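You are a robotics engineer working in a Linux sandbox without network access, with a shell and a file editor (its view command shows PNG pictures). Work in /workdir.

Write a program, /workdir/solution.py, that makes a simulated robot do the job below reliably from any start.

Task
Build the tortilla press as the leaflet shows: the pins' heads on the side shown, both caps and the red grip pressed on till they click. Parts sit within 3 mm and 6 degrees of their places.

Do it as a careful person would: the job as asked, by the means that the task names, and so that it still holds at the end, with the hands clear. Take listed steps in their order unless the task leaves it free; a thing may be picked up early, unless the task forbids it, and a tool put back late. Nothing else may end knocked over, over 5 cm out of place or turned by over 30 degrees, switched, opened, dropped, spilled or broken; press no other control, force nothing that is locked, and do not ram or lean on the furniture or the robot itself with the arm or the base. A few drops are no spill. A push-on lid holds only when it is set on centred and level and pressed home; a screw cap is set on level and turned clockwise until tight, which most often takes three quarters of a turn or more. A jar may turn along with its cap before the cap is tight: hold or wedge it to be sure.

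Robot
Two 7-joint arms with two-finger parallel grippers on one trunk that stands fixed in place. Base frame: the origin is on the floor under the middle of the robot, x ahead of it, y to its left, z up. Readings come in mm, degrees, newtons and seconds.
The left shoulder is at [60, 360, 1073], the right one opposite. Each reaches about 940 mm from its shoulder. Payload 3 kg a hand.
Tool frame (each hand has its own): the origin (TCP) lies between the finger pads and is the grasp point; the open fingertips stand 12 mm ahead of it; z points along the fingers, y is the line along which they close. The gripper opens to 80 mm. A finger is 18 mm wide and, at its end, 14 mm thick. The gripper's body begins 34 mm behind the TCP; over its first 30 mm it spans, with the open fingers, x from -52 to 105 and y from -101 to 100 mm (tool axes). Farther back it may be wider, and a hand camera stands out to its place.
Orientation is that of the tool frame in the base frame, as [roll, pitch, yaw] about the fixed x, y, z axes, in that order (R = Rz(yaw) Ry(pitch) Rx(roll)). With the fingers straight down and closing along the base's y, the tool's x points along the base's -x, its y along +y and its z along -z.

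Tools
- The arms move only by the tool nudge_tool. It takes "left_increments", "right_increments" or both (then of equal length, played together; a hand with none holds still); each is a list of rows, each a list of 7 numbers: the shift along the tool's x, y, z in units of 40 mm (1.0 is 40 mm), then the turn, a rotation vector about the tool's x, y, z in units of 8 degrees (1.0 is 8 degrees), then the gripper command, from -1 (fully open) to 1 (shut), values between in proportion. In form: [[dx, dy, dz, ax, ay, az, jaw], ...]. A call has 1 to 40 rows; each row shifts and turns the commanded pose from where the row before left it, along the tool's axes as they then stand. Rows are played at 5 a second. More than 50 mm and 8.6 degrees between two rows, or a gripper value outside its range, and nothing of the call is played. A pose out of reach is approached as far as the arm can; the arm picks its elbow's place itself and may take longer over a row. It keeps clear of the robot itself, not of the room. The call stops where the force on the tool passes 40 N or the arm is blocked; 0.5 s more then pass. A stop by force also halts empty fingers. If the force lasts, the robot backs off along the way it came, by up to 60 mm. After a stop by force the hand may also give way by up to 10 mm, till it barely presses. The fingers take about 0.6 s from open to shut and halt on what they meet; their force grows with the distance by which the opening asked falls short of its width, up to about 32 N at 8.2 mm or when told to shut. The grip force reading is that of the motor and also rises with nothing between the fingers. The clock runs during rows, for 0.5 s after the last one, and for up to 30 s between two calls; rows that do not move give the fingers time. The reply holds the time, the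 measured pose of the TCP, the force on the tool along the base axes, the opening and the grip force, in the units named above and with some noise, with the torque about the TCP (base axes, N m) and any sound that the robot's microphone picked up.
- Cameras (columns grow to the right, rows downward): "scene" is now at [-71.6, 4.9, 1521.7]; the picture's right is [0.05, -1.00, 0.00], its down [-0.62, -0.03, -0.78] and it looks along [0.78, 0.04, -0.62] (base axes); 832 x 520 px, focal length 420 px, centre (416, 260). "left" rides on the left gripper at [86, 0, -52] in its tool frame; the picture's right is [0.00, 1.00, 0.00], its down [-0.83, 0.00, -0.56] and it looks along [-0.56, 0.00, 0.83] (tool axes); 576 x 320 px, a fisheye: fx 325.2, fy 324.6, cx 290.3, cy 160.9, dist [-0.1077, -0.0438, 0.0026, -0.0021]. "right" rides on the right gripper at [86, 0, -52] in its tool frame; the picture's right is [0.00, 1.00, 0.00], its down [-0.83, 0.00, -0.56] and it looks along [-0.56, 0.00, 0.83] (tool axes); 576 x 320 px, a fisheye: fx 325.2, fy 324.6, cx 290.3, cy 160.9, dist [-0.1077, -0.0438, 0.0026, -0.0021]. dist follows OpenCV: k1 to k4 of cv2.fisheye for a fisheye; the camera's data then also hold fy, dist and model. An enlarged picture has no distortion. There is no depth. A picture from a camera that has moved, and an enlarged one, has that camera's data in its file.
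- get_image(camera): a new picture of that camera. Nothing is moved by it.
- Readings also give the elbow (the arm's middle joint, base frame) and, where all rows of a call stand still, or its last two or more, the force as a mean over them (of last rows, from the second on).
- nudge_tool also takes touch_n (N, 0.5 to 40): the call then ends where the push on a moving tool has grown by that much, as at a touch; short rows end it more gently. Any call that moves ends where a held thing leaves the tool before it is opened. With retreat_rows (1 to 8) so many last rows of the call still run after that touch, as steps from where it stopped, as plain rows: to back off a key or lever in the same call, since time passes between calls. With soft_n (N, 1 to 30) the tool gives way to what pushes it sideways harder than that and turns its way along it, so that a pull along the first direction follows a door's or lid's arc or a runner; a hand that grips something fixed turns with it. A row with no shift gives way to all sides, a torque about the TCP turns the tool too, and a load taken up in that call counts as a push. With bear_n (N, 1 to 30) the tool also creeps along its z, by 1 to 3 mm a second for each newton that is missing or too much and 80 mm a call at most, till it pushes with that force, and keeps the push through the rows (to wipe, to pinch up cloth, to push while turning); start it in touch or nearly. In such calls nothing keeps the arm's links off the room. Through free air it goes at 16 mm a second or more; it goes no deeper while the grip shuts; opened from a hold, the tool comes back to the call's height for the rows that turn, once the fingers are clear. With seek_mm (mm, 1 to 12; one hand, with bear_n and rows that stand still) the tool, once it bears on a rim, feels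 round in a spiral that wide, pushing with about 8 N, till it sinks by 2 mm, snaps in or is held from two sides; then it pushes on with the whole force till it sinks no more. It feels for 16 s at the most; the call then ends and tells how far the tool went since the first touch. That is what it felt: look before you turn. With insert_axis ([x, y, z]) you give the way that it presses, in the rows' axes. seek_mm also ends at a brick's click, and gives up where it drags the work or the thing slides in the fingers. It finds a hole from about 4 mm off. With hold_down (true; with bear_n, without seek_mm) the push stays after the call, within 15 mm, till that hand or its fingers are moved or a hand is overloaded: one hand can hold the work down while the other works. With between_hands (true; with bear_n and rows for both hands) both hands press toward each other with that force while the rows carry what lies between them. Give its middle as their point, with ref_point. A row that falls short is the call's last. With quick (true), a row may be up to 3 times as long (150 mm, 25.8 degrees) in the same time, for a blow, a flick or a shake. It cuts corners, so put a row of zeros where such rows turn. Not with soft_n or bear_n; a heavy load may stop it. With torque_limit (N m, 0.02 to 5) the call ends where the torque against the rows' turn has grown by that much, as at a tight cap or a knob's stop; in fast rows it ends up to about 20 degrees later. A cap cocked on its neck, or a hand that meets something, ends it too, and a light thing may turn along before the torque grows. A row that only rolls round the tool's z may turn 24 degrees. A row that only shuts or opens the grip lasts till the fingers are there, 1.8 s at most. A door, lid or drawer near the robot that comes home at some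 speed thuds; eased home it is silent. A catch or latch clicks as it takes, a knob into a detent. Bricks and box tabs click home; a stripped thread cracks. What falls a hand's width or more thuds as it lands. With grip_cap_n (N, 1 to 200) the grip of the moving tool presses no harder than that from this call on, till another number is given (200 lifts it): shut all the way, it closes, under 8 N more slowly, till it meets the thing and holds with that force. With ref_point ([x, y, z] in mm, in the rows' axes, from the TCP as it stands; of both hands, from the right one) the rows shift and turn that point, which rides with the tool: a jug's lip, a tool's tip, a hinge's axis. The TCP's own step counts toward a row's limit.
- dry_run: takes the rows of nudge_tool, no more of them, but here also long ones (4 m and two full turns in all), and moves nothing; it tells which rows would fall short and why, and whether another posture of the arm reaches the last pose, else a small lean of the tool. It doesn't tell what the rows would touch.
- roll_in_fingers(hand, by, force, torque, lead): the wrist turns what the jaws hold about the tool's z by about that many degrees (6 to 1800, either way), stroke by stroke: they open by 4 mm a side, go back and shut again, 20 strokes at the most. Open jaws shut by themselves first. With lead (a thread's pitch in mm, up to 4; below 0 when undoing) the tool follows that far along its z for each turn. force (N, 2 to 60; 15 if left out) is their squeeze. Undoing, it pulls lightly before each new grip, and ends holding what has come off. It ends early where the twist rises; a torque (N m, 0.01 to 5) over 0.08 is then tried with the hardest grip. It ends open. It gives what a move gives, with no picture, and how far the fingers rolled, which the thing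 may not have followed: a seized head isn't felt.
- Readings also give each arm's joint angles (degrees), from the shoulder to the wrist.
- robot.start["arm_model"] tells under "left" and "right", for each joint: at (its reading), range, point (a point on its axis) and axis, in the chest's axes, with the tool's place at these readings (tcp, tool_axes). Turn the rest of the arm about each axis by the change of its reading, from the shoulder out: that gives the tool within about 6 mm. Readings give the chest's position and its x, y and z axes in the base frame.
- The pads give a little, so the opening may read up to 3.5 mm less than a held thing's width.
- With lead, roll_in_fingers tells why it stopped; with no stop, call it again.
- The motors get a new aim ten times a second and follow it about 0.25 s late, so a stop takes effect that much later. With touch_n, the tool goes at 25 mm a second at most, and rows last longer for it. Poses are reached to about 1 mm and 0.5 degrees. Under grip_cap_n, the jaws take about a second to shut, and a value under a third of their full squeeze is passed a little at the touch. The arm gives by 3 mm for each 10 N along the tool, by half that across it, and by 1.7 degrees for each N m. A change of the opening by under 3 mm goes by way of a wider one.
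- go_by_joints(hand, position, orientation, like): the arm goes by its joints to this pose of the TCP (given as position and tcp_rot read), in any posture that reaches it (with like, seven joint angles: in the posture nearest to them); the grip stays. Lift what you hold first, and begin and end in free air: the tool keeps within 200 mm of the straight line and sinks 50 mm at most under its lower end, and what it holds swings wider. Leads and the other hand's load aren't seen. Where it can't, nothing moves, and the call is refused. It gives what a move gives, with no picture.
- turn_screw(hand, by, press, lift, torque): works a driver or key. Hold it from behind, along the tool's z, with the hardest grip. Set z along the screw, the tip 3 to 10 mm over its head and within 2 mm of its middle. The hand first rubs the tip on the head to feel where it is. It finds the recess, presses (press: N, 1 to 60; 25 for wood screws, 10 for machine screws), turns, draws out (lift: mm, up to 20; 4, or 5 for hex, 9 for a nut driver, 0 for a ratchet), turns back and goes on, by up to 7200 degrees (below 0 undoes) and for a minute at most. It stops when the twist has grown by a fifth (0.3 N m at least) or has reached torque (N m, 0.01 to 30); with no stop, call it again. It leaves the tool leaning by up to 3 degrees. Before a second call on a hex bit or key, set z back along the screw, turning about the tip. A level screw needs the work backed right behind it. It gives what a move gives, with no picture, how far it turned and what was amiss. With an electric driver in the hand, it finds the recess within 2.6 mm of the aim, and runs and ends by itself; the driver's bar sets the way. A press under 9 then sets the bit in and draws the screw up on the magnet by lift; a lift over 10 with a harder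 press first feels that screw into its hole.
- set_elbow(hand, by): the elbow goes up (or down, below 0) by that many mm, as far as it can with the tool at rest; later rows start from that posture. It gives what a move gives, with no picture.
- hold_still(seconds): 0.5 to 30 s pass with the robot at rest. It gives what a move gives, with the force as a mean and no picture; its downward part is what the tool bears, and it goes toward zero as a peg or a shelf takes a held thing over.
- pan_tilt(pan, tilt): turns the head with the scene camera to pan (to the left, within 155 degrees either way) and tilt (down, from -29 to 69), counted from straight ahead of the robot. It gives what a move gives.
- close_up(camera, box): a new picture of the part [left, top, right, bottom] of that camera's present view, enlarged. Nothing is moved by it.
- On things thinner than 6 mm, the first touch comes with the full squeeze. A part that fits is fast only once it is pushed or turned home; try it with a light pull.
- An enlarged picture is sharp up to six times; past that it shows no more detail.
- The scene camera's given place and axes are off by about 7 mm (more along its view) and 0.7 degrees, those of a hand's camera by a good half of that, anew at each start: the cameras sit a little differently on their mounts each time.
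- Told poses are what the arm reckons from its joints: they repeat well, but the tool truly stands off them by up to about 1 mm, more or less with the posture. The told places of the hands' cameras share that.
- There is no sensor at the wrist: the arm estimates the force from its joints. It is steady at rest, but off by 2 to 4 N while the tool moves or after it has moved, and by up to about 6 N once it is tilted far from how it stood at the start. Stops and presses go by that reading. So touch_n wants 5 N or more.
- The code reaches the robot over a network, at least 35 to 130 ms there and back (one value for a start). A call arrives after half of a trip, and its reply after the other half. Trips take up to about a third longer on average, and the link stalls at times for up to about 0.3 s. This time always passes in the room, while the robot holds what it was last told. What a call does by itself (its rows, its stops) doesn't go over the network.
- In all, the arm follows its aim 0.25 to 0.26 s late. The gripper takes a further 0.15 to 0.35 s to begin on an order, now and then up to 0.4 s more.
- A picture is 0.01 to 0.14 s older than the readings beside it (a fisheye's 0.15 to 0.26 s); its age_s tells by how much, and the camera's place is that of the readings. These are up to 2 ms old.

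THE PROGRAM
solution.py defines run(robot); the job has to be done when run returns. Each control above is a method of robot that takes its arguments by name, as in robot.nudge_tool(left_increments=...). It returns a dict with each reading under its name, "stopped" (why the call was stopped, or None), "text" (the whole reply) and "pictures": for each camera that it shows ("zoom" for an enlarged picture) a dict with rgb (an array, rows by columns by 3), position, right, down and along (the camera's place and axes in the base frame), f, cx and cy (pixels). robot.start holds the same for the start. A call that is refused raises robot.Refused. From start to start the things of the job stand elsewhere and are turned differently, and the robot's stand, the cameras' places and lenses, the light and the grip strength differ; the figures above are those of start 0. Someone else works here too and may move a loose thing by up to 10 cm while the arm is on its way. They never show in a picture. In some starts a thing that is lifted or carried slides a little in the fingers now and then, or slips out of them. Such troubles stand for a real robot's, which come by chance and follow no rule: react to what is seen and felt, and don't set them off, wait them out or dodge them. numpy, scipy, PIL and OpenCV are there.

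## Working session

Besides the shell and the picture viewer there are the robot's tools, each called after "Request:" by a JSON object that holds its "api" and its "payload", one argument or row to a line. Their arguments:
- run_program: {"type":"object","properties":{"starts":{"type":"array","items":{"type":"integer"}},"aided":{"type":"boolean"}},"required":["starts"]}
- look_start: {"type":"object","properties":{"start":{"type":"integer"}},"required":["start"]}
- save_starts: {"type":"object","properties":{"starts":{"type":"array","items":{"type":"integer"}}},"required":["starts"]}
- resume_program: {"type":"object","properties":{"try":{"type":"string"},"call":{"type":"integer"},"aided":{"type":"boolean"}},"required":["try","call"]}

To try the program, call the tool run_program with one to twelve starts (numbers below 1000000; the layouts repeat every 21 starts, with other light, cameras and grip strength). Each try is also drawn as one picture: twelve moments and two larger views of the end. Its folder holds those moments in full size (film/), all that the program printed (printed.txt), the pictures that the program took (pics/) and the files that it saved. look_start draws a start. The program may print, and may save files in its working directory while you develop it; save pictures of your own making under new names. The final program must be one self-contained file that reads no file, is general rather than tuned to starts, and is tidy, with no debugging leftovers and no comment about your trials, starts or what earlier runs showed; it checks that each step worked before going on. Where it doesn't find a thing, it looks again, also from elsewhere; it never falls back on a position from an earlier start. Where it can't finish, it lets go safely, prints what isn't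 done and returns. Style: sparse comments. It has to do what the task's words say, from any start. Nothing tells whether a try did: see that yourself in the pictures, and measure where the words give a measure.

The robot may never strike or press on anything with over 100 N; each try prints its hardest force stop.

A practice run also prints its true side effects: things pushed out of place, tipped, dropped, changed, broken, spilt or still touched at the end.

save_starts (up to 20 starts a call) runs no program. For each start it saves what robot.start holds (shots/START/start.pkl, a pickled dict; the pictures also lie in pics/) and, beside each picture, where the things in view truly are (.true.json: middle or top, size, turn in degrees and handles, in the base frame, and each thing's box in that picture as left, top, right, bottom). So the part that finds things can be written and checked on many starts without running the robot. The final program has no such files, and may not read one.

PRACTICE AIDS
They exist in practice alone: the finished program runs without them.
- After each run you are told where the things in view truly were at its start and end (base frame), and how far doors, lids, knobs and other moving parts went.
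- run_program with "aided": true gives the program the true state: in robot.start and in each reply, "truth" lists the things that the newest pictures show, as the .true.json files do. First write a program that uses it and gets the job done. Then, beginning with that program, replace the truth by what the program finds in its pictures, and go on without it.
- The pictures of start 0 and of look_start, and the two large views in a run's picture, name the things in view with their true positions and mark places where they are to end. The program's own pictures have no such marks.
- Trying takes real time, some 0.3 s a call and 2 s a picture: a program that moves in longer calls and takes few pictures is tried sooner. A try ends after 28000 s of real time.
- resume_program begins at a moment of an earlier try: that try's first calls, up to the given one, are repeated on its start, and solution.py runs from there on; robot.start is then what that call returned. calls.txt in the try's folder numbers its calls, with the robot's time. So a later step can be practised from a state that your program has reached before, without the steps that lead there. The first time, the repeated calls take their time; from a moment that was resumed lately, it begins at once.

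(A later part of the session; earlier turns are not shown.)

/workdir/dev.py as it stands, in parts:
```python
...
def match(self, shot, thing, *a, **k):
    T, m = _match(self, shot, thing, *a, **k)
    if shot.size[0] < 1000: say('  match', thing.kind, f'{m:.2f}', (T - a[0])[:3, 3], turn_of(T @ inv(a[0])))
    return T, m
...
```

Request:
{"api": "run_program", "payload": {
  "starts": [0,12,13],
  "aided": true
}}

```text
start 0: the program ran to its end; ended at 937 s after 470 calls; force stops 4, the hardest at 55 N; side effects: none; picture: runs/016_start0/film.png
truly, at the start (base frame, mm): press base middle [703.0, -32.0, 970.0], turned 178.0 degrees; top plate middle [627.0, 227.0, 940.0], turned -2.0 degrees; pressure block middle [666.0, 412.0, 930.0], turned 157.0 degrees; press lever middle [718.0, -171.0, 926.0], turned -174.0 degrees; pivot pin middle [788.0, -319.0, 930.0], turned 62.0 degrees; pivot pin middle [838.0, -345.0, 930.0], turned 62.0 degrees; lever grip middle [742.0, -232.0, 929.0], turned -178.0 degrees; pin cap middle [580.0, -319.0, 924.0], turned -16.0 degrees; pin cap middle [551.0, -361.0, 924.0], turned 18.0 degrees; tortilla press leaflet middle [882.0, 303.0, 1048.0], turned -90.0 degrees
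truly, at the end (base frame, mm): press base middle [634.0, 30.0, 970.0], turned 3.0 degrees; top plate middle [617.0, 29.0, 973.0], turned 2.0 degrees; pressure block middle [689.0, 32.0, 983.0], turned 2.0 degrees; press lever middle [623.0, 28.0, 1009.0], turned 0.0 degrees; pivot pin middle [738.0, 30.0, 1008.0], turned 3.0 degrees; pivot pin middle [525.0, 21.0, 977.0], turned 2.0 degrees; lever grip middle [742.0, -232.0, 929.0], turned -178.0 degrees; pin cap middle [524.0, 67.0, 977.0], turned 2.0 degrees; pin cap middle [531.0, 83.0, 957.0], turned -178.0 degrees
truly, parts that move: wrap drawer slides from 0 (shut) to 357 (open) mm: 0 at the start, 0 to 0 on the way, 0 at the end; baking tool drawer slides from 0 (shut) to 357 (open) mm: 0 at the start, 0 to 0 on the way, 0 at the end
o its place.
[469 930s] free_hands
Not fitted: high cap, grip.
............................................................................................................................................................................................................................................................................................................................................................................................................................................................................................................................................................................................................................................................................................................................................................................................................................................................................................................................................................................................................................................................................................................................................................................................................................................................................................................................................................................................................................................................................................................................................................
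[470 937s] END 6 [(43, 'the base met something'), (61, 'the base met something'), (79, 'the base met something'), (97, 'the base met something'), (115, 'the base met something'), (227, 'the cap is held badly'), (232, 'there is no place to put the cap down'), (245, 'the cap is not where it was'), (256, 'the cap is not where it was'), (373, 'the right hand did not get to its place (stopped in row 7 (right hand): the held thing left the tool; the commanded pose is now the measured one)'), (373, 'the pin has slipped out of the hand'), (406, 'there is no way to bring the cap to its place'), (413, 'there is no way to bring the cap to its place'), (420, 'there is no way to bring the cap to its place'), (427, 'there is no way to bring the cap to its place'), (434, 'there is no way to bring the cap to its place'), (462, 'there is no way to bring the cap to its place'), (469, 'there is no way to bring the cap to its place')] cpu 65

start 12: the program ran to its end; ended at 179 s after 88 calls; force stops 1, the hardest at 40 N; side effects: none; picture: runs/016_start12/film.png
truly, at the start (base frame, mm): press base middle [756.0, 135.0, 970.0], turned -7.0 degrees; top plate middle [650.0, 454.0, 940.0], turned -98.0 degrees; pressure block middle [614.0, 660.0, 930.0], turned 48.0 degrees; press lever middle [740.0, -16.0, 926.0], turned 172.0 degrees; pivot pin middle [855.0, -113.0, 930.0], turned 80.0 degrees; pivot pin middle [910.0, -123.0, 930.0], turned 80.0 degrees; lever grip middle [645.0, -93.0, 929.0], turned -165.0 degrees; pin cap middle [724.0, -218.0, 924.0], turned 32.0 degrees; pin cap middle [679.0, -285.0, 924.0], turned -20.0 degrees; tortilla press leaflet middle [876.0, 466.0, 1048.0], turned -88.0 degrees; pin rest middle [881.0, -132.0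, 923.0], turned -100.0 degrees
truly, at the end (base frame, mm): press base middle [637.0, 173.0, 970.0], turned -1.0 degrees; top plate middle [620.0, 173.0, 973.0], turned -1.0 degrees; pressure block middle [614.0, 660.0, 930.0], turned 48.0 degrees; press lever middle [740.0, -16.0, 926.0], turned 172.0 degrees; pivot pin middle [855.0, -113.0, 930.0], turned 80.0 degrees; pivot pin middle [910.0, -123.0, 930.0], turned 80.0 degrees; lever grip middle [645.0, -93.0, 929.0], turned -165.0 degrees; pin cap middle [724.0, -218.0, 924.0], turned 32.0 degrees; pin cap middle [679.0, -285.0, 924.0], turned -20.0 degrees; fridge door middle [351.0, -719.0, 1262.0], turned to -0.0 degrees (shut 0.0, open 112.0)
truly, parts that move: fridge door turns from 0 (shut) to 112 (open) degrees: 0 at the start, 0 to 0 on the way, -0 at the end; wrap drawer slides from 0 (shut) to 357 (open) mm: 0 at the start, 0 to 0 on the way, 0 at the end; baking tool drawer slides from 0 (shut) to 357 (open) mm: 0 at the start, 0 to 0 on the way, 0 at the end
.................................................................................................................................................................................................................................................................................................................................................................................................................................................................................................................................................................................................................................................................................................................................................................................................................................................................................................................................................................................................................................................................................................................................................................................................................................................................................................................................................................................................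..........................................................
[88 179s] END 1 [(42, 'the right hand did not get to its place (stopped in row 14 (right hand): the force on the tool passed its limit at 40 N (the readings are from after the stop); the commanded pose is now the measured one)'), (51, 'the right hand did not get to its place (stopped in row 14 (right hand): the arm was blocked (forearm on something outside); the commanded pose is now the measured one)'), (60, 'the right hand did not get to its place (stopped in row 14 (right hand): the arm was blocked (forearm on something outside); the commanded pose is now the measured one)'), (69, 'the right hand did not get to its place (stopped in row 14 (right hand): the arm was blocked (forearm on something outside); the commanded pose is now the measured one)'), (78, 'the right hand did not get to its place (stopped in row 14 (right hand): the arm was blocked (forearm on something outside); the commanded pose is now the measured one)'), (87, 'the right hand did not get to its place (stopped in row 14 (right hand): the arm was blocked; the commanded pose is now the measured one)')] cpu 17

start 13: the program ran to its end; ended at 995 s after 510 calls; force stops 0; side effects: none; picture: runs/016_start13/film.png
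truly, at the start (base frame, mm): press base middle [822.0, -22.0, 970.0], turned -6.0 degrees; top plate middle [765.0, 238.0, 940.0], turned -96.0 degrees; pressure block middle [740.0, 470.0, 930.0], turned -12.0 degrees; press lever middle [798.0, -172.0, 926.0], turned 177.0 degrees; pivot pin middle [783.0, -332.0, 930.0], turned 104.0 degrees; pivot pin middle [837.0, -318.0, 930.0], turned 104.0 degrees; lever grip middle [690.0, -240.0, 929.0], turned -166.0 degrees; pin cap middle [647.0, -299.0, 924.0], turned -22.0 degrees; pin cap middle [691.0, -409.0, 924.0], turned 10.0 degrees; pin rest middle [813.0, -338.0, 923.0], turned -76.0 degrees; tortilla press leaflet middle [979.0, 310.0, 1048.0], turned -90.0 degrees
truly, at the end (base frame, mm): press base middle [729.0, 6.0, 970.0], turned -5.0 degrees; top plate middle [711.0, 7.0, 973.0], turned -5.0 degrees; pressure block middle [782.0, 1.0, 983.0], turned 175.0 degrees; press lever middle [774.0, -150.0, 926.0], turned 180.0 degrees; pivot pin middle [783.0, -332.0, 930.0], turned 48.0 degrees; pivot pin middle [620.0, 11.0, 977.0], turned -5.0 degrees; lever grip middle [690.0, -240.0, 929.0], turned -166.0 degrees; pin cap middle [647.0, -299.0, 924.0], turned -22.0 degrees; pin cap middle [624.0, 58.0, 977.0], turned -5.0 degrees
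truly, parts that move: wrap drawer slides from 0 (shut) to 357 (open) mm: 0 at the start, 0 to 0 on the way, 0 at the end; baking tool drawer slides from 0 (shut) to 357 (open) mm: 0 at the start, 0 to 0 on the way, 0 at the end
rr [-0.4 -0.6  2. ] yaw 0 tilt 90 | base err [-0.1  0.2  1.1] yaw 1 tilt 0
[509 988s] measure block block
[509 988s]   fit refit block [509] 0.87 moved [0.2 0.3 1.1] [ 0.  -1.8  0.8]
[509 988s]    error block True [-1.2  0.   1.1] 1.9294596307845828 err [-0.5  1.2  1.7] yaw 1 tilt 0 | base err [-0.1  0.2  1.1] yaw 1 tilt 0
[509 988s] STEP lever cpu 55
[509 988s] SETBACK there is no way to bring the lever to its place
Setback: there is no way to bring the lever to its place.
[509 988s] free_hands
Not fitted: lever, high pin, high cap, grip.
............................................................................................................................................................................................................................................................................................................................................................................................................................................................................................................................................................................................................................................................................................................................................................................................................................................................................................................................................................................................................................................................................................................................................................................................................................................................................................................................................................................................................................................................................................................................................................
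[510 995s] END 4 [(83, 'the plate does not go in'), (165, 'the plate does not go in'), (244, 'the plate does not go in'), (466, 'the lever is held badly'), (481, 'there is no way to bring the lever to its place'), (488, 'there is no way to bring the lever to its place'), (495, 'there is no way to bring the lever to its place'), (502, 'there is no way to bring the lever to its place'), (509, 'there is no way to bring the lever to its place')] cpu 57
```

```bash
cd /workdir; cat > lg.sh <<'E'
#!/bin/bash
# usage: lg.sh run from to [width]
awk -v a=$2 -v b=$3 '{ if (match($0,/^\[[0-9]+/)) n=substr($0,2,RLENGTH-1)+0; if (n>=a && n<=b) print }' runs/$1*/printed.txt | grep -v "^Setback\|^\.\.\.\." | sed -e 's/(right hand)//; s/(left hand)//; s/the force on the tool changed by as much as was asked.*/TOUCH/; s/the force on the tool changed by as mu/TOUCH/; s/  */ /g; s/{.touch_n.: \([0-9]*\)}/t\1/' | cut -c1-${4:-170}
E
chmod +x lg.sh; ./lg.sh 016_start0 0 12 | grep "fingers"; ./lg.sh 016_start0 33 62 | grep -v "match\|^\[[0-9]* [0-9]*s\] [a-z]* \[" ; ./lg.sh 016_start0 104 135 | grep "nudge\|SETB\|->"
```

```text
[3 4s] fit calibrate fingers [3] 0.96 moved [0. 0.4 0.4] [ 0.1 0. -0.1]
[4 4s] fit calibrate fingers [4] 0.99 moved [ 0. 0.3 -0.1] [ 0.1 -0.1 0.1]
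[33 70s] fit refit base [33] 0.93 moved [ 0. -0.7 0.5] [-0. 0. 0.2]
[33 70s] measure plate plate
[33 70s] fit refit plate [33] 0.90 moved [-0.9 -0.6 0.3] [ 0.1 0.2 -0.1]
[33 70s] error plate True [0.8 0.4 0.7] 0.36370132514480635 err [1.1 0.3 0.6] yaw 0 tilt 0 | base err [0.2 0.2 0.2] yaw 0 tilt 0
[33 70s] STEP low pin cpu 8
[33 70s] slide_base 0 21.326762564463678
[35 84s] inspect right base 10
[36 84s] -> [702. -32.6 915. ] 178.2 err [-0.9 -0.7 -0. ] yaw 0 tilt 0
[38 89s] nudge 13 t8 r [595.9 -29.4 996.6] F[0. 1.6 0.3] w80.0 
[41 102s] nudge 40 r [638.2 123.2 996.6] F[-0.4 1.9 -1. ] w0.0 stopped in row 40 : the held thing left the tool; the comm
[41 102s] let_go right
[43 106s] SETBACK the base met something
[43 106s] free_hands
[43 106s] let_go right
[46 113s] overview
[50 113s] top 914.8 front 502.0 right -504.0
[50 113s] review
[50 113s] locate_base 25
[51 120s] inspect left base 25 0.7
[52 120s] -> [688.4 62.2 914. ] 106.7 err [ 0.1 0.8 -1. ] yaw -0 tilt 0
[52 120s] measure plate plate
[52 120s] fit refit plate [52] 0.91 moved [ 0.3 -1.8 1.3] [-0.9 -0.4 -0.1]
[52 120s] error plate True [ 0.9 -1. 1.3] 1.117941217566448 err [-0.1 0.1 0. ] yaw 0 tilt 0 | base err [ 0.1 0.8 -1. ] yaw -0 tilt 0
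[52 120s] STEP low pin cpu 11
[52 120s] slide_base 0 21.326762564463678
[53 127s] inspect left base 10
[54 127s] -> [689. 61.6 914.8] 107.0 err [ 0.2 -0.6 -0.2] yaw -0 tilt 0
[56 132s] nudge 12 t8 l [658.8 161.5 997.3] F[-0.9 -2.1 1.4] w80.0 
[59 143s] nudge 40 l [676. 97.9 996.3] F[-12.6 -1.2 0.9] w22.5 stopped in row 30 : the force on the tool passed its limit 
[59 143s] let_go left
[61 148s] SETBACK the base met something
[61 148s] free_hands
[61 148s] let_go left
[106 231s] -> [624.1 45. 914.6] 7.9 err [ 0.3 0.1 -0.4] yaw -0 tilt 0
[108 234s] -> [624.5 45.1 915.3] 7.8 err [0.6 0.2 0.3] yaw -0 tilt 0
[110 239s] nudge 12 t8 l [517.2 30.5 979.7] F[-2.1 -1.7 0.7] w79.0 
[113 243s] nudge 5 l [518.6 29.5 979.9] F[-3.3 1.2 0.6] w66.0 stopped in row 3 : the force on the tool passed its limit a
[115 247s] SETBACK the base met something
[124 260s] -> [625.3 43.5 914.7] 6.6 err [ 0.5 0.6 -0.3] yaw -0 tilt 0
[126 263s] -> [625.7 43.8 915.2] 6.6 err [0.9 0.9 0.2] yaw -0 tilt 0
[128 268s] nudge 12 t8 l [518.1 30.8 980.1] F[-2.5 -3.3 1.4] w78.0 
[131 273s] nudge 5 l [523.1 25.8 979.5] F[-10.5 8.6 4.4] w66.8 
[135 280s] -> [627.2 36.5 915.8] 5.2 err [-3.1 0.4 0.8] yaw 0 tilt 0
```

View /workdir/runs/016_start0/film.png

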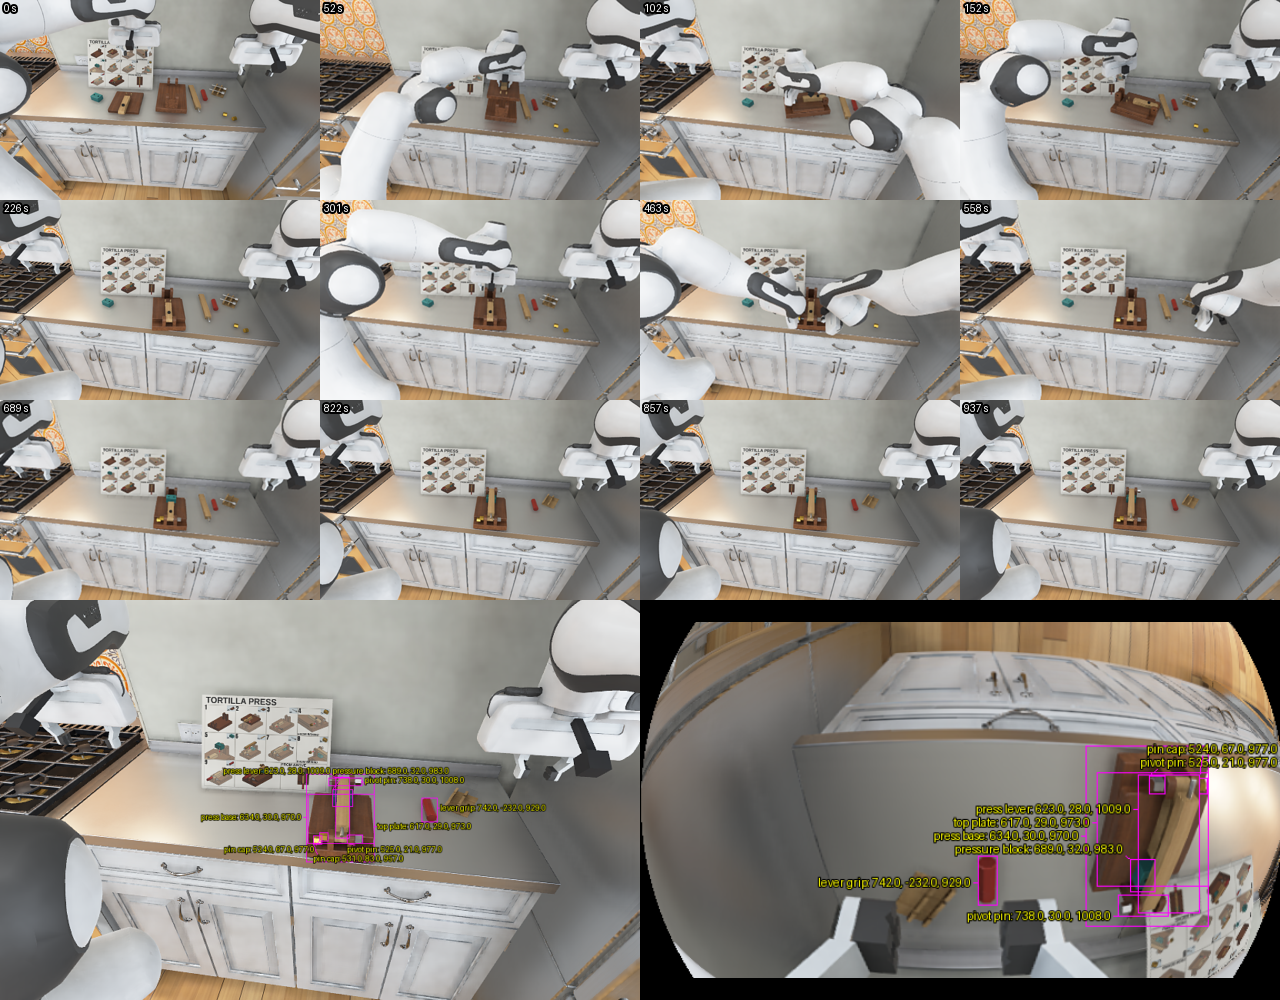

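```bash
cd /workdir && ./lg.sh 016_start0 63 103 | grep "nudge\|SETB\|->\|let_go" ; ./lg.sh 016_start0 212 260 150| grep -v "match\|^\[[0-9]* [0-9]*s\] [a-z]* \[\|measure\|locate\|fit refit"
```

```text
[70 163s] -> [672.8 -0.3 915.2] 72.5 err [ 0.9 -0.5 0.2] yaw 1 tilt 0
[72 167s] -> [671.9 0.6 915.3] 72.4 err [-0.1 0.6 0.3] yaw 0 tilt 0
[74 172s] nudge 13 t8 r [ 639.1 -103.7 978.5] F[ 1.6 1.1 -0.3] w79.8 
[77 183s] nudge 33 r [515.4 25.2 979.6] F[ 4. 0.8 -2.1] w69.2 stopped in row 32 : the force on the tool passed its limit
[77 183s] let_go right
[79 187s] SETBACK the base met something
[79 187s] let_go right
[88 201s] -> [617.9 48. 914.7] 11.1 err [-0.1 0.2 -0.3] yaw 0 tilt 0
[90 204s] -> [618.3 48.1 915.4] 11.0 err [0.4 0.2 0.4] yaw 0 tilt 0
[92 209s] nudge 12 t8 l [510.8 28. 980.3] F[-1.6 0.2 2.7] w80.0 
[95 214s] nudge 6 l [518.4 26.9 979.7] F[-1.7 -2. 0.4] w67.0 stopped in row 5 : the force on the tool passed its limit a
[95 214s] let_go left
[97 218s] SETBACK the base met something
[97 218s] let_go left
[212 440s] DRIFT left [-67.4 39.7 93.9 137. -50.7 43.6 -27.8] planned [ 26.5 -2.9 -0. 140.4 13.5 30.2 -72.6]
[213 441s] set_elbow
[213 441s] back_pin low pin
[220 456s] nudge 15 t8 r [526.5 -51.2 983.5] F[ 1.7 -1.2 -1.3] w0.0 
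[221 460s] nudge 24 t6 r [525.7 -40.6 983.7] F[ 2.5 -1.6 -2.9] w0.0 stopped in row 22 : TOUCH
[221 460s] press
[221 460s] slide_in left low cap -3 -5.5
[222 462s] sight left low cap
[224 462s] fit sight base [224] 0.80 moved [-0.1 0.7 -0.1] [ 0.1 -0. -0.1]
[224 462s] fit look_in_hand cap [223, 224] 0.83 moved [ 1.2 -0.1 -1.4] [0.2 1. 0. ]
[224 462s] fit look_in_hand cap [223, 224] 0.56 moved [ 1.8 -0. -1.2] [-0. -0.8 -0.1]
[224 462s] fit look_in_hand cap [223, 224] 0.53 moved [ 0.4 -0.1 -0.4] [1.2 0.7 0.1]
[224 462s] in base [-28.5 0.3 -0.3] r[ 8. 1.1 -0.4] err [-0.2 1.7 2.6] yaw -1 tilt 90 | base err [-0.3 -0.3 1.2] yaw -0 tilt 0
[225 463s] sight left low cap
[227 463s] fit sight base [227] 0.77 moved [ 0.6 0.9 -0.1] [ 0.1 -0.3 -0.4]
[227 463s] fit look_in_hand cap [226, 227] 0.67 moved [-0.7 -0. 0.5] [0.2 0.2 0.1]
[227 463s] fit look_in_hand cap [226, 227] 0.65 moved [ 0.5 -0. -0.7] [0.3 0.2 0.1]
[227 463s] fit look_in_hand cap [226, 227] 0.82 moved [ 0.1 -0.2 -0.3] [-0.6 -0.7 0. ]
[227 463s] in base [-22.8 -1.8 3.2] r[ 8.4 11.1 1.1] err [-1. 7.3 4.6] yaw 10 tilt 91 | base err [0.4 0.3 0.8] yaw -1 tilt 0
[227 463s] SETBACK the cap is held badly
[227 463s] free_hands
[227 463s] let_go right
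[231 474s] put_down left
[232 474s] fit look_in_hand cap [232] 0.70 moved [-0.2 0.1 0.4] [ 0.3 -1.1 -0.1]
[232 474s] fit look_in_hand cap [232] 0.65 moved [-1.2 0.2 0.6] [ 0.2 0.1 -0. ]
[232 474s] fit look_in_hand cap [232] 0.72 moved [-0.3 0.2 -0.8] [ 0.1 -0.2 -0.1]
[232 474s] SETBACK there is no place to put the cap down
[233 479s] nudge 40 t6 l [521.3 89.5 979.3] F[-1.9 -1.7 0. ] w21.0 stopped in row 15 : TOUCHc
[233 479s] let_go left
[237 493s] go_by_joints
[237 493s] overview
[241 493s] top 914.8 front 502.0 right -504.0
[241 493s] review
[242 498s] inspect left base 25 0.7
[243 498s] -> [633.9 30.4 915.1] 3.0 err [0. 0.4 0.1] yaw 0 tilt 0
[243 498s] error plate True [ 0.1 -1.2 0.6] 1.1728867833057586 err [-0.4 0.2 0.4] yaw -0 tilt 0 | base err [0. 0.4 0.1] yaw 0 tilt 0
[243 498s] error low pin True [-0.7 0.3 -0.1] 0.7736170132077762 err [-0.4 -0.2 1. ] yaw 0 tilt 90 | base err [0. 0.4 0.1] yaw 0 tilt 0
[243 498s] STEP low cap cpu 27
[243 498s] pick left cap
[244 502s] inspect left cap 14
[245 502s] SETBACK the cap is not where it was
[245 502s] free_hands
[245 502s] let_go left
[248 510s] overview
[252 510s] top 914.8 front 502.0 right -504.0
[252 510s] review
[253 515s] inspect left base 25 0.7
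[254 515s] -> [631.2 30.2 915.9] 3.0 err [-3. 0.2 0.9] yaw 0 tilt 0
[254 515s] error plate True [ 3. -1.2 0.3] 1.1918970860892613 err [-0.5 0.2 0.7] yaw -0 tilt 0 | base err [-3. 0.2 0.9] yaw 0 tilt 0
[254 515s] error low pin True [-1.8 0.7 1.3] 2.1636160653486196 err [-4.7 -0. 2.5] yaw -1 tilt 90 | base err [-3. 0.2 0.9] yaw 0 tilt 0
[254 515s] STEP low cap cpu 29
[254 515s] pick left cap
[255 519s] inspect left cap 14
[256 519s] SETBACK the cap is not where it was
[256 519s] free_hands
[256 519s] let_go left
[260 528s] go_by_joints
[260 528s] overview
```

```bash
cd /workdir && python3 vf.py 016_start0 223 224 226 227 135 254
```

```text
(no output)
```

View /workdir/pics/a.png

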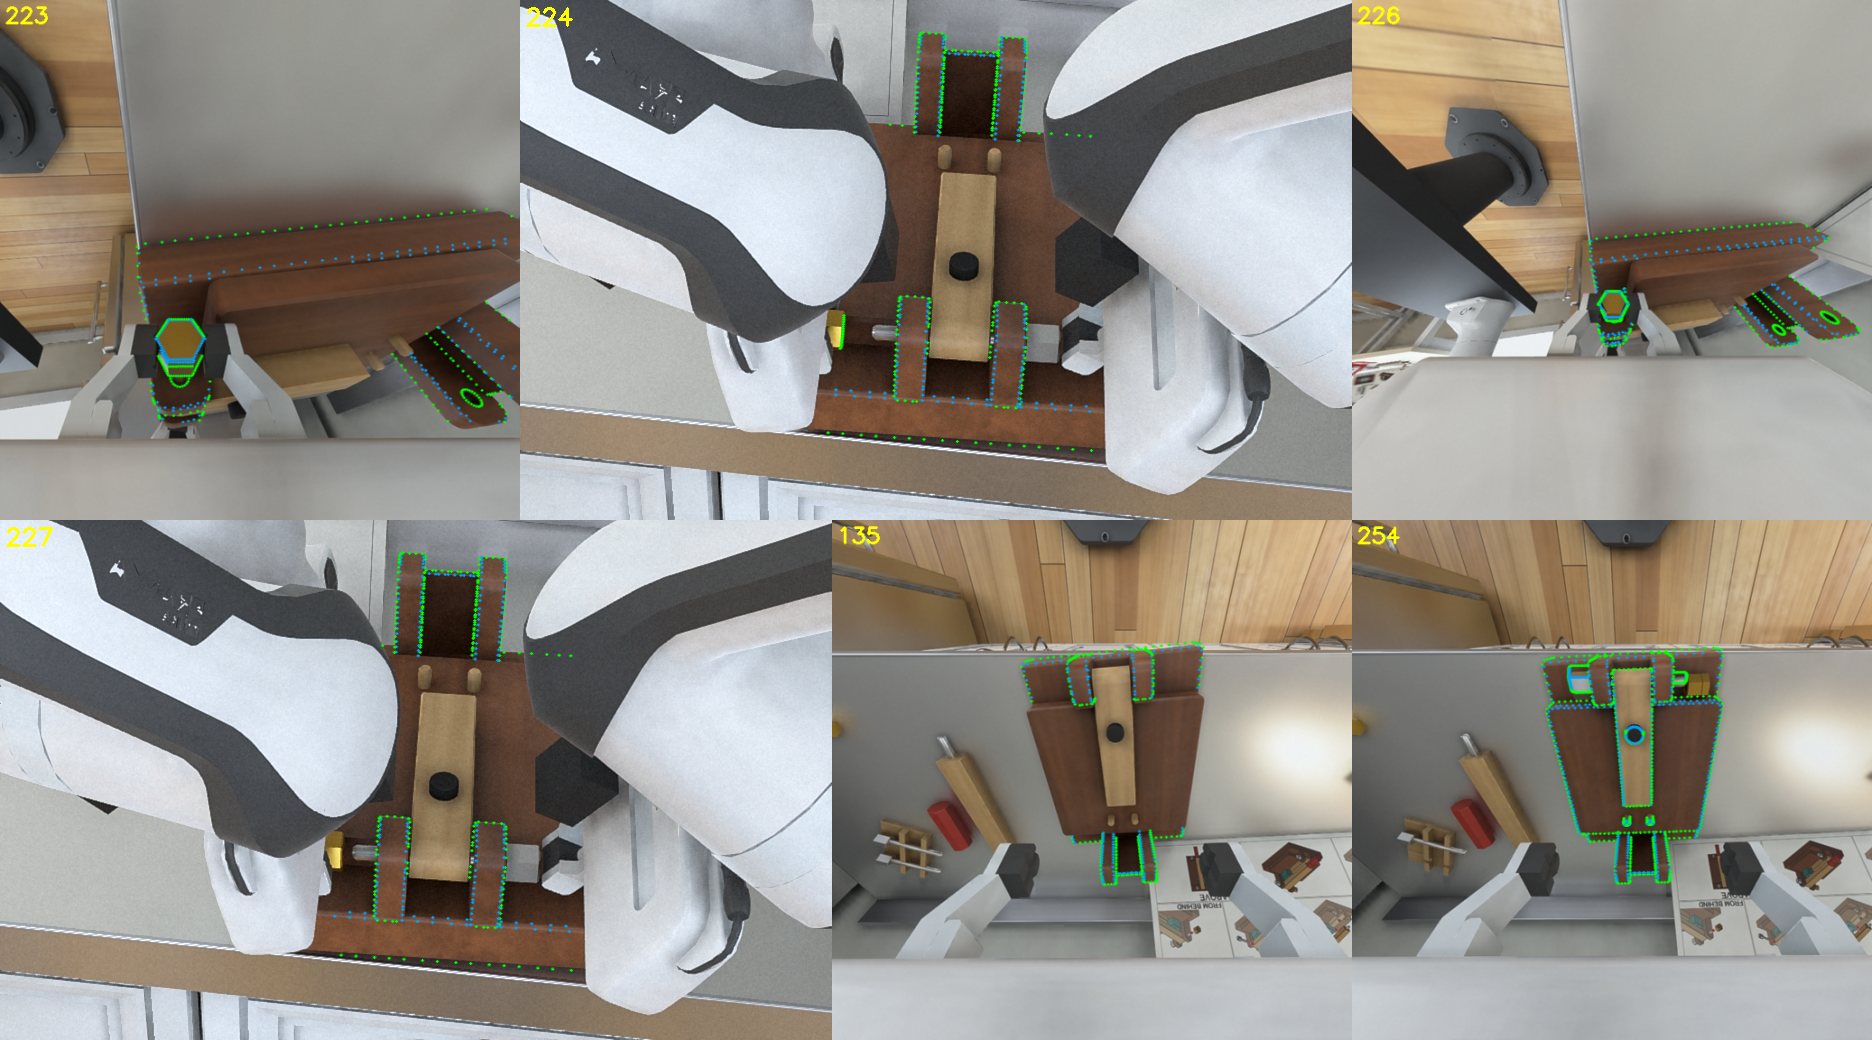

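```bash
cd /workdir && ./lg.sh 016_start12 36 42 230| grep -v match; echo; ./lg.sh 016_start13 20 50 170 | grep "nudge\|in base\|holds\|SETB\|fit sight"; echo;  ./lg.sh 016_start13 440 474 170 | grep "nudge\|in base\|holds\|SETB\|fit sight\|look_in\|DRIFT\|elbow"
```

```text
[36 81s] let_go left
[38 86s] locate_base 25
[39 89s] inspect left base 25 0.7
[40 89s] -> [638.5 172.1 915.8] -1.1 err [ 1.3 -0.8 0.8] yaw -0 tilt 0
[40 89s] pick right pin
[42 96s] nudge 18 r [ 726.4 -197.8 1081.7] F[ 0.3 1.1 -1.9] w80.0 stopped in row 14 : the force on the tool passed its limit the right forearm leant on something, up to 28 N
[42 96s] SETBACK the right hand did not get to its place (stopped in row 14 : the force on the tool passed its limit at 40 N (the readings are from after the stop); the commanded pose is now the measured one)
[42 96s] free_hands

[29 58s] nudge 11 t8 l [763.7 230.1 950.2] F[-1.4 0.2 1. ] w48.1 
[32 63s] holds plate w 32.0 [ 7.3 0.1 33.9] joints [ 19. 35.6 -11.1 82.4 7. 62.8 -89.2]
[35 71s] fit sight base [35] 0.71 moved [ 0. -3.8 0.2] [-0. 0.1 0. ]
[35 71s] in base [ 0.1 -0.3 94.8] r[-0.8 0.2 0.2] err [-0.2 -0.8 0.5] yaw -0 tilt 1 | base err [-3.2 -0.4 0.2] yaw 0 tilt 0
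[38 80s] nudge 40 t8 l [ 723.3 -24.2 1028.7] F[-0.8 -0.3 -3.9] w32.0 stopped in row 31 : TOUCHc
[42 84s] fit sight base [42] 0.69 moved [ 0.2 -3.8 0.2] [-0. 0.1 0.1]
[42 84s] in base [-0.8 -0.3 94.4] r[-0.3 -0.1 0.2] err [-0.3 -0.1 1. ] yaw -0 tilt 1 | base err [-3.2 -0.4 0.2] yaw 0 tilt 0
[46 95s] nudge 40 t8 l [ 723.2 -24.9 1028.8] F[-0.4 0.1 -5.1] w32.0 stopped in row 31 : TOUCHc
[50 99s] fit sight base [50] 0.69 moved [ 0.1 -3.7 0.2] [-0. 0.1 0.1]
[50 99s] in base [ 0.2 0.3 94. ] r[ 0.1 -0.2 0.3] err [-0.3 -0.7 0.7] yaw -0 tilt 1 | base err [-3.2 -0.4 0.2] yaw 0 tilt 0

[442 876s] fit sight base [442] 0.72 moved [ 0.2 -0.5 0.1] [-0.1 -0.1 -0.3]
[442 876s] fit look_in_hand lever [441, 442] 0.74 moved [ 2.8 0.4 -0.6] [-1.6 0.1 0.1]
[442 876s] fit look_in_hand lever [441, 442] 0.67 moved [-1.5 0.4 0.7] [-1.4 0.3 0.1]
[442 876s] fit look_in_hand lever [441, 442] 0.76 moved [-1.9 0.4 1.3] [-1.7 2.8 0.1]
[442 876s] in base [-1.8 -0.5 35.3] r[ 1.7 0. -0.2] err [-3.3 -0.7 0.7] yaw 6 tilt 90 | base err [-0.8 -0.3 -0.6] yaw 0 tilt 0
[446 878s] fit sight base [446] 0.73 moved [ 0.1 -0.7 0.1] [-0.1 -0.1 -0.3]
[446 878s] fit look_in_hand lever [445, 446] 0.80 moved [-0.1 0. -0.1] [-0.1 -0. -0. ]
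[446 878s] fit look_in_hand lever [445, 446] 0.80 moved [ 1.1 0. -0.1] [-0.2 -0.1 -0. ]
[446 878s] fit look_in_hand lever [445, 446] 0.74 moved [-1.5 0. -0.5] [ 0.1 -2.6 -0. ]
[446 878s] in base [ 0.6 0.5 33.9] r[ 0.3 0.1 -0.2] err [-3.9 -0.1 1.2] yaw 18 tilt 90 | base err [-1. -0.4 -0.7] yaw 0 tilt 0
[448 886s] nudge 26 t8 r [ 749.5 4.5 1023.4] F[-3.7 -2.5 2.9] w31.7 stopped in row 26 : TOUCH
[452 889s] fit sight base [452] 0.75 moved [-0.2 -0.8 0.1] [-0.1 -0.1 -0.3]
[452 889s] fit look_in_hand lever [451, 452] 0.77 moved [-0.3 -0.2 0.9] [ 0.5 -0.9 0. ]
[452 889s] fit look_in_hand lever [451, 452] 0.77 moved [-2.7 -0.1 -0.3] [ 0.6 -0.8 0. ]
[452 889s] fit look_in_hand lever [451, 452] 0.71 moved [-2.9 -0.2 -0.5] [ 0.8 -2. -0. ]
[452 889s] in base [ 0. -0.5 41.5] r[-0.4 -1. -0. ] err [-3.7 -0.3 0.8] yaw -12 tilt 91 | base err [-1.1 -0.7 -0.7] yaw 0 tilt 0
[455 891s] fit sight base [455] 0.72 moved [-0.1 -1.1 0.1] [-0.1 -0.1 -0.2]
[455 891s] fit look_in_hand lever [454, 455] 0.78 moved [ 0.4 0.1 -0.2] [-0.2 -0.2 -0.1]
[455 891s] fit look_in_hand lever [454, 455] 0.73 moved [-1.9 0. 1. ] [-0. -0.3 -0.1]
[455 891s] fit look_in_hand lever [454, 455] 0.68 moved [0.1 0. 1.9] [-0. 4.4 -0. ]
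[455 891s] in base [-0.2 0.1 34.8] r[ 0.6 -0.4 0. ] err [-3.9 -0.6 0.7] yaw 22 tilt 90 | base err [-1. -0.7 -1.1] yaw 0 tilt 0
[459 901s] nudge 26 t8 r [ 750.2 4.3 1023.3] F[-3.6 -2.3 1.1] w31.7 stopped in row 26 : TOUCH
[461 904s] DRIFT right [24.1 56.7 10.5 32.7 -8.4 90.9 34.6] planned None
[463 904s] fit sight base [463] 0.76 moved [-0.7 0.1 0.1] [-0.1 -0.1 -0.2]
[463 904s] fit look_in_hand lever [462, 463] 0.82 moved [-1.2 -0.2 0.8] [ 1. -1. 0.1]
[463 904s] fit look_in_hand lever [462, 463] 0.76 moved [-2.5 -0.2 0.7] [ 1.1 -0.8 0.1]
[463 904s] fit look_in_hand lever [462, 463] 0.71 moved [ 0.3 -0.2 1.7] [1.2 2.8 0.2]
[463 904s] in base [ 0.3 0.5 41.2] r[-1. -1.1 -0.4] err [-2.5 -0.6 0.9] yaw -20 tilt 91 | base err [-0.1 -1.1 -0.3] yaw 0 tilt 0
[466 906s] fit sight base [466] 0.71 moved [ 0. -0.4 0. ] [-0.2 -0.1 -0.2]
[466 906s] fit look_in_hand lever [465, 466] 0.77 moved [ 1.2 0.3 -0.3] [-1.2 0. -0. ]
[466 906s] fit look_in_hand lever [465, 466] 0.73 moved [0.5 0.3 0.8] [-1.1 -0. -0. ]
[466 906s] fit look_in_hand lever [465, 466] 0.63 moved [2.1 0.1 1.8] [-0.9 2.1 0.3]
[466 906s] in base [-0.5 -0.3 34.3] r[ 1. -0. 0.2] err [-3.6 -0.9 1.6] yaw 3 tilt 90 | base err [-0.4 -0.6 -0.7] yaw 0 tilt 0
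[466 906s] SETBACK the lever is held badly
[467 909s] nudge 7 r [ 748.5 2.9 1067.7] F[ 0.9 0.1 -1.5] w31.7 right hand out of reach, approached as far as the arm can: row 5 (row 5: the arm is stretched; short by 6.
[467 909s] DRIFT right [24.6 60.2 10.3 25.2 -7.3 95.1 33.4] planned None
[468 909s] fit look_in_hand lever [468] 0.81 moved [ 0. -0.1 0.5] [-0. 0.1 -0.1]
[468 909s] fit look_in_hand lever [468] 0.81 moved [ 0. -0.1 0.5] [ 0. 0.1 -0.1]
[468 909s] fit look_in_hand lever [468] 0.72 moved [-0.7 -0.3 0.5] [ 0.8 -3.5 0.1]
[470 920s] nudge 17 t6 r [ 803.2 -150.1 936.8] F[ 1. -0.5 3.1] w31.7 
```

```bash
cd /workdir && ls runs/016_start12/film runs/016_start13/film; python3 - <<'E'
import cv2,glob,numpy as np
a=sorted(glob.glob('/workdir/runs/016_start12/film/*.png')); b=sorted(glob.glob('/workdir/runs/016_start13/film/*.png'))
ims=[cv2.resize(cv2.imread(f),(832,520)) for f in [a[5],a[6],b[1],b[-2]]]
cv2.imwrite('/workdir/pics/b.png',np.vstack([np.hstack(ims[:2]),np.hstack(ims[2:])]))
E
```

```text
runs/016_start12/film:
00_0s.png
01_11s.png
02_35s.png
03_55s.png
04_74s.png
05_89s.png
06_108s.png
07_114s.png
08_131s.png
09_147s.png
10_163s.png
11_179s.png

runs/016_start13/film:
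00_0s.png
01_37s.png
02_86s.png
03_149s.png
04_213s.png
05_300s.png
06_402s.png
07_551s.png
08_719s.png
09_889s.png
10_957s.png
11_995s.png
```

View /workdir/pics/b.png

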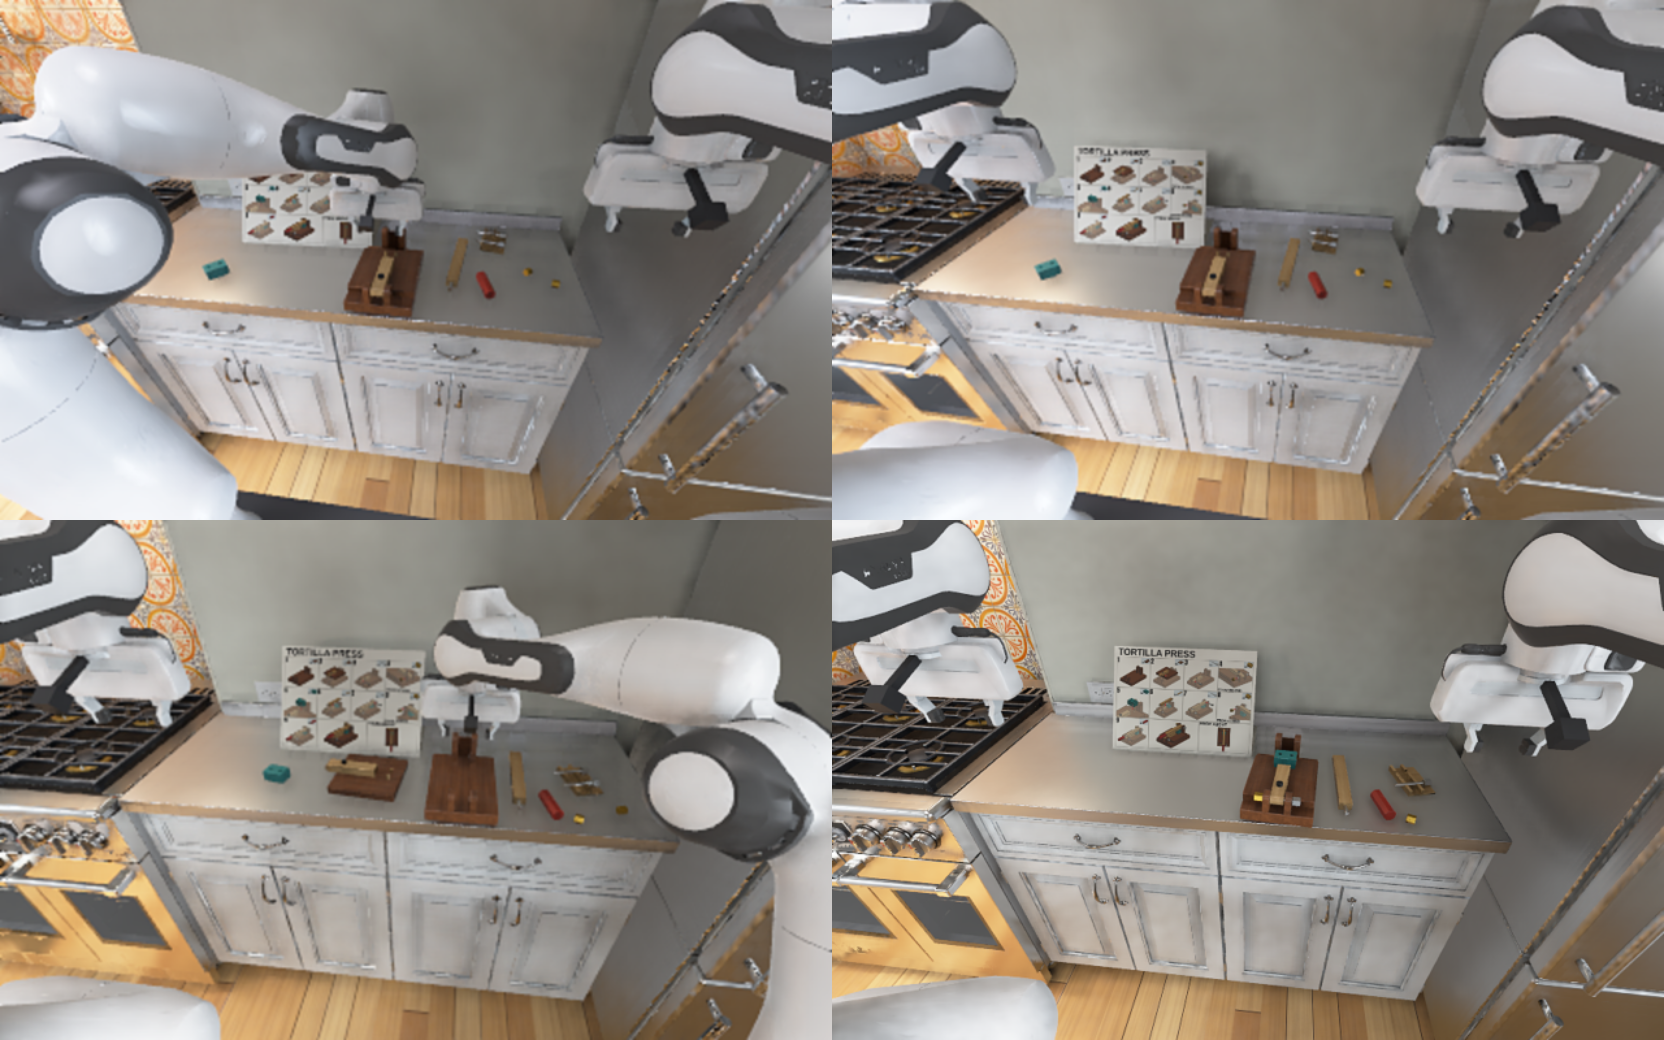

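```bash
cd /workdir && ./lg.sh 016_start13 8 24 150 | grep "\->\|match base"; python3 vf.py 016_start13 20 22 34 35 441 442; python3 fake.py -v 12 | cut -c1-900; cat runs/016_start13/pics/$(ls runs/016_start13/pics | grep json | sed -n 9p) | tr -d ' \n' | cut -c1-600
```

```text
[10 12s] match base 0.75 [ -1.3 -18.9 -0.7] [-0.1 0.2 -0.9]
[10 12s] -> [821.5 -22.1 914.3] -6.1 err [-0.4 -0.1 -0.7] yaw -0 tilt 0
[12 18s] match base 0.75 [-0.3 -0. 0.2] [-0.1 0.1 -0. ]
[12 18s] -> [821.2 -22.2 914.5] -6.1 err [-0.7 0. -0.5] yaw -0 tilt 0
[21 37s] match base 0.76 [-1.1 -1.8 0.6] [-0.2 -0.3 -0.3]
[21 37s] -> [734.2 -25.6 915.2] -0.5 err [-3.2 -0.4 0.2] yaw 0 tilt 0
[24 48s] -> [765.1 237.6 915.8] -95.7 err [ 0. -0.5 0.8] yaw 0 tilt 0
12 ok ['grip'] rows 1957 calls 180 cpu 4 front 500.0
    l:plate32@149,447,34 h82 t-0 l0 | ->h173 t0 l0 | l:hold h173 t-0 l0 | -> base 132,175,-0 | r:pin22@348,-155,20 h-100 t12 l-0 | ->h-90 t12 l-8 | r:cap22@180,-282,13 h-110 t0 l0 | ->h-90 t-0 l-0 | l:cap22@70,3,13 h90 t-0 l0 | ->h90 t0 l8 | l:block56@114,660,17 h-132 t0 l-0 | ->h-0 t0 l0 | r:lever32@235,-15,13 h172 t-0 l-0 | ->h-180 t-0 l-0 | r:pin18@396,-161,31 h170 t25 l-0 | ->h45 t25 l0 | r:pin22@40,-220,14 h135 t12 l-0 | ->h-90 t16 l-8 | r:cap22@222,-215,14 h122 t12 l-0 | ->h-135 t12 l0 | l:cap22@67,-3,14 h-135 t12 l0 | ->h90 t12 l8 | r:grip28@140,-94,16 h-165 t-0 l0 | ->h180 t-0 l-0
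{"position":[-70.5,11.6,1525.6],"right":[0.123,-0.9924,0.0],"down":[-0.5827,-0.0722,-0.8095],"along":[0.8034,0.0996,-0.5871],"f":1185.2,"cx":-269.2,"cy":226.4,"age_s":0.13}Traceback (most recent call last):
  File "/workdir/vf.py", line 31, in <module>
    if im is None: im=cv2.imread(picfile(run,n))[...,::-1].copy()
                                 ~~~~~~~^^^^^^^
  File "/workdir/vf.py", line 10, in picfile
    return dict(zip(calls[::-1],files[::-1]))[n]
           ~~~~~~~~~~~~~~~~~~~~~~~~~~~~~~~~~~^^^
KeyError: 20
```

View /workdir/pics/a.png

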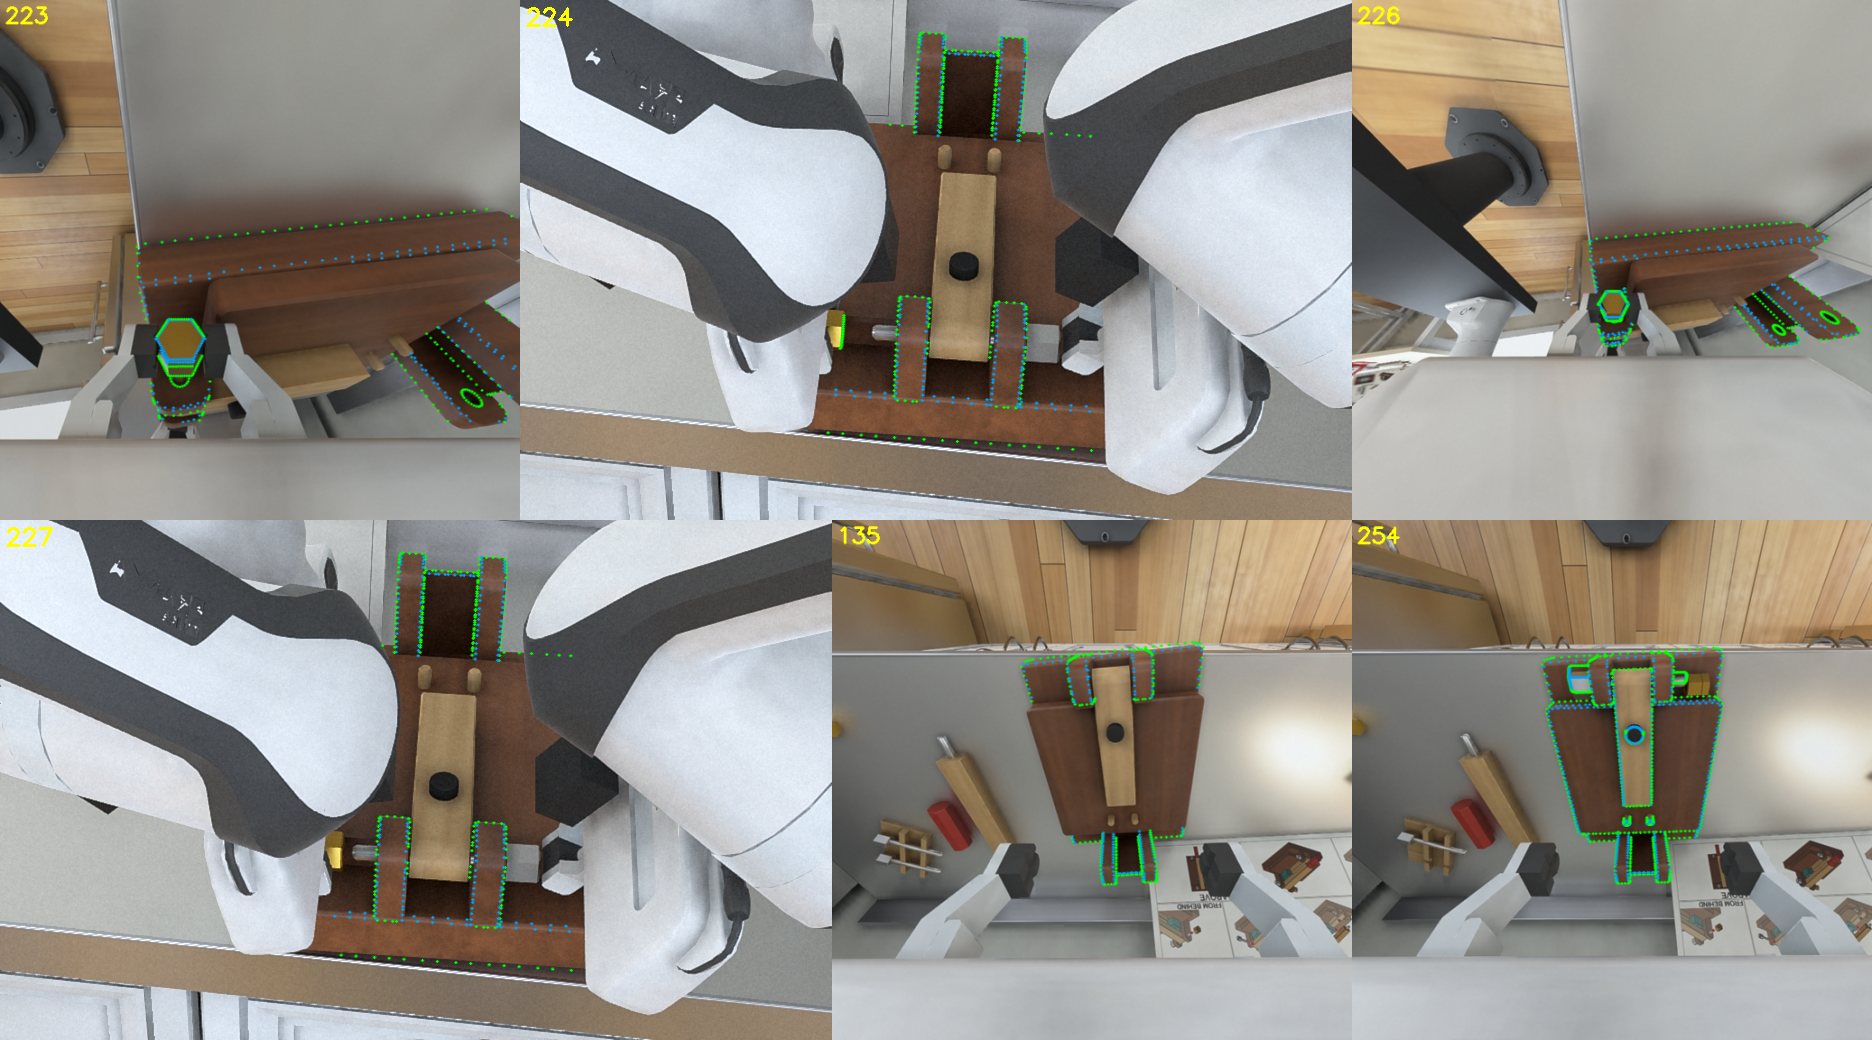

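```bash
cd /workdir && python3 vf.py 016_start13 21 35 441 442 && python3 -c "
import cv2; i=cv2.imread('/workdir/pics/a.png'); print(i.shape)"
```

```text
(1040, 1352, 3)
```

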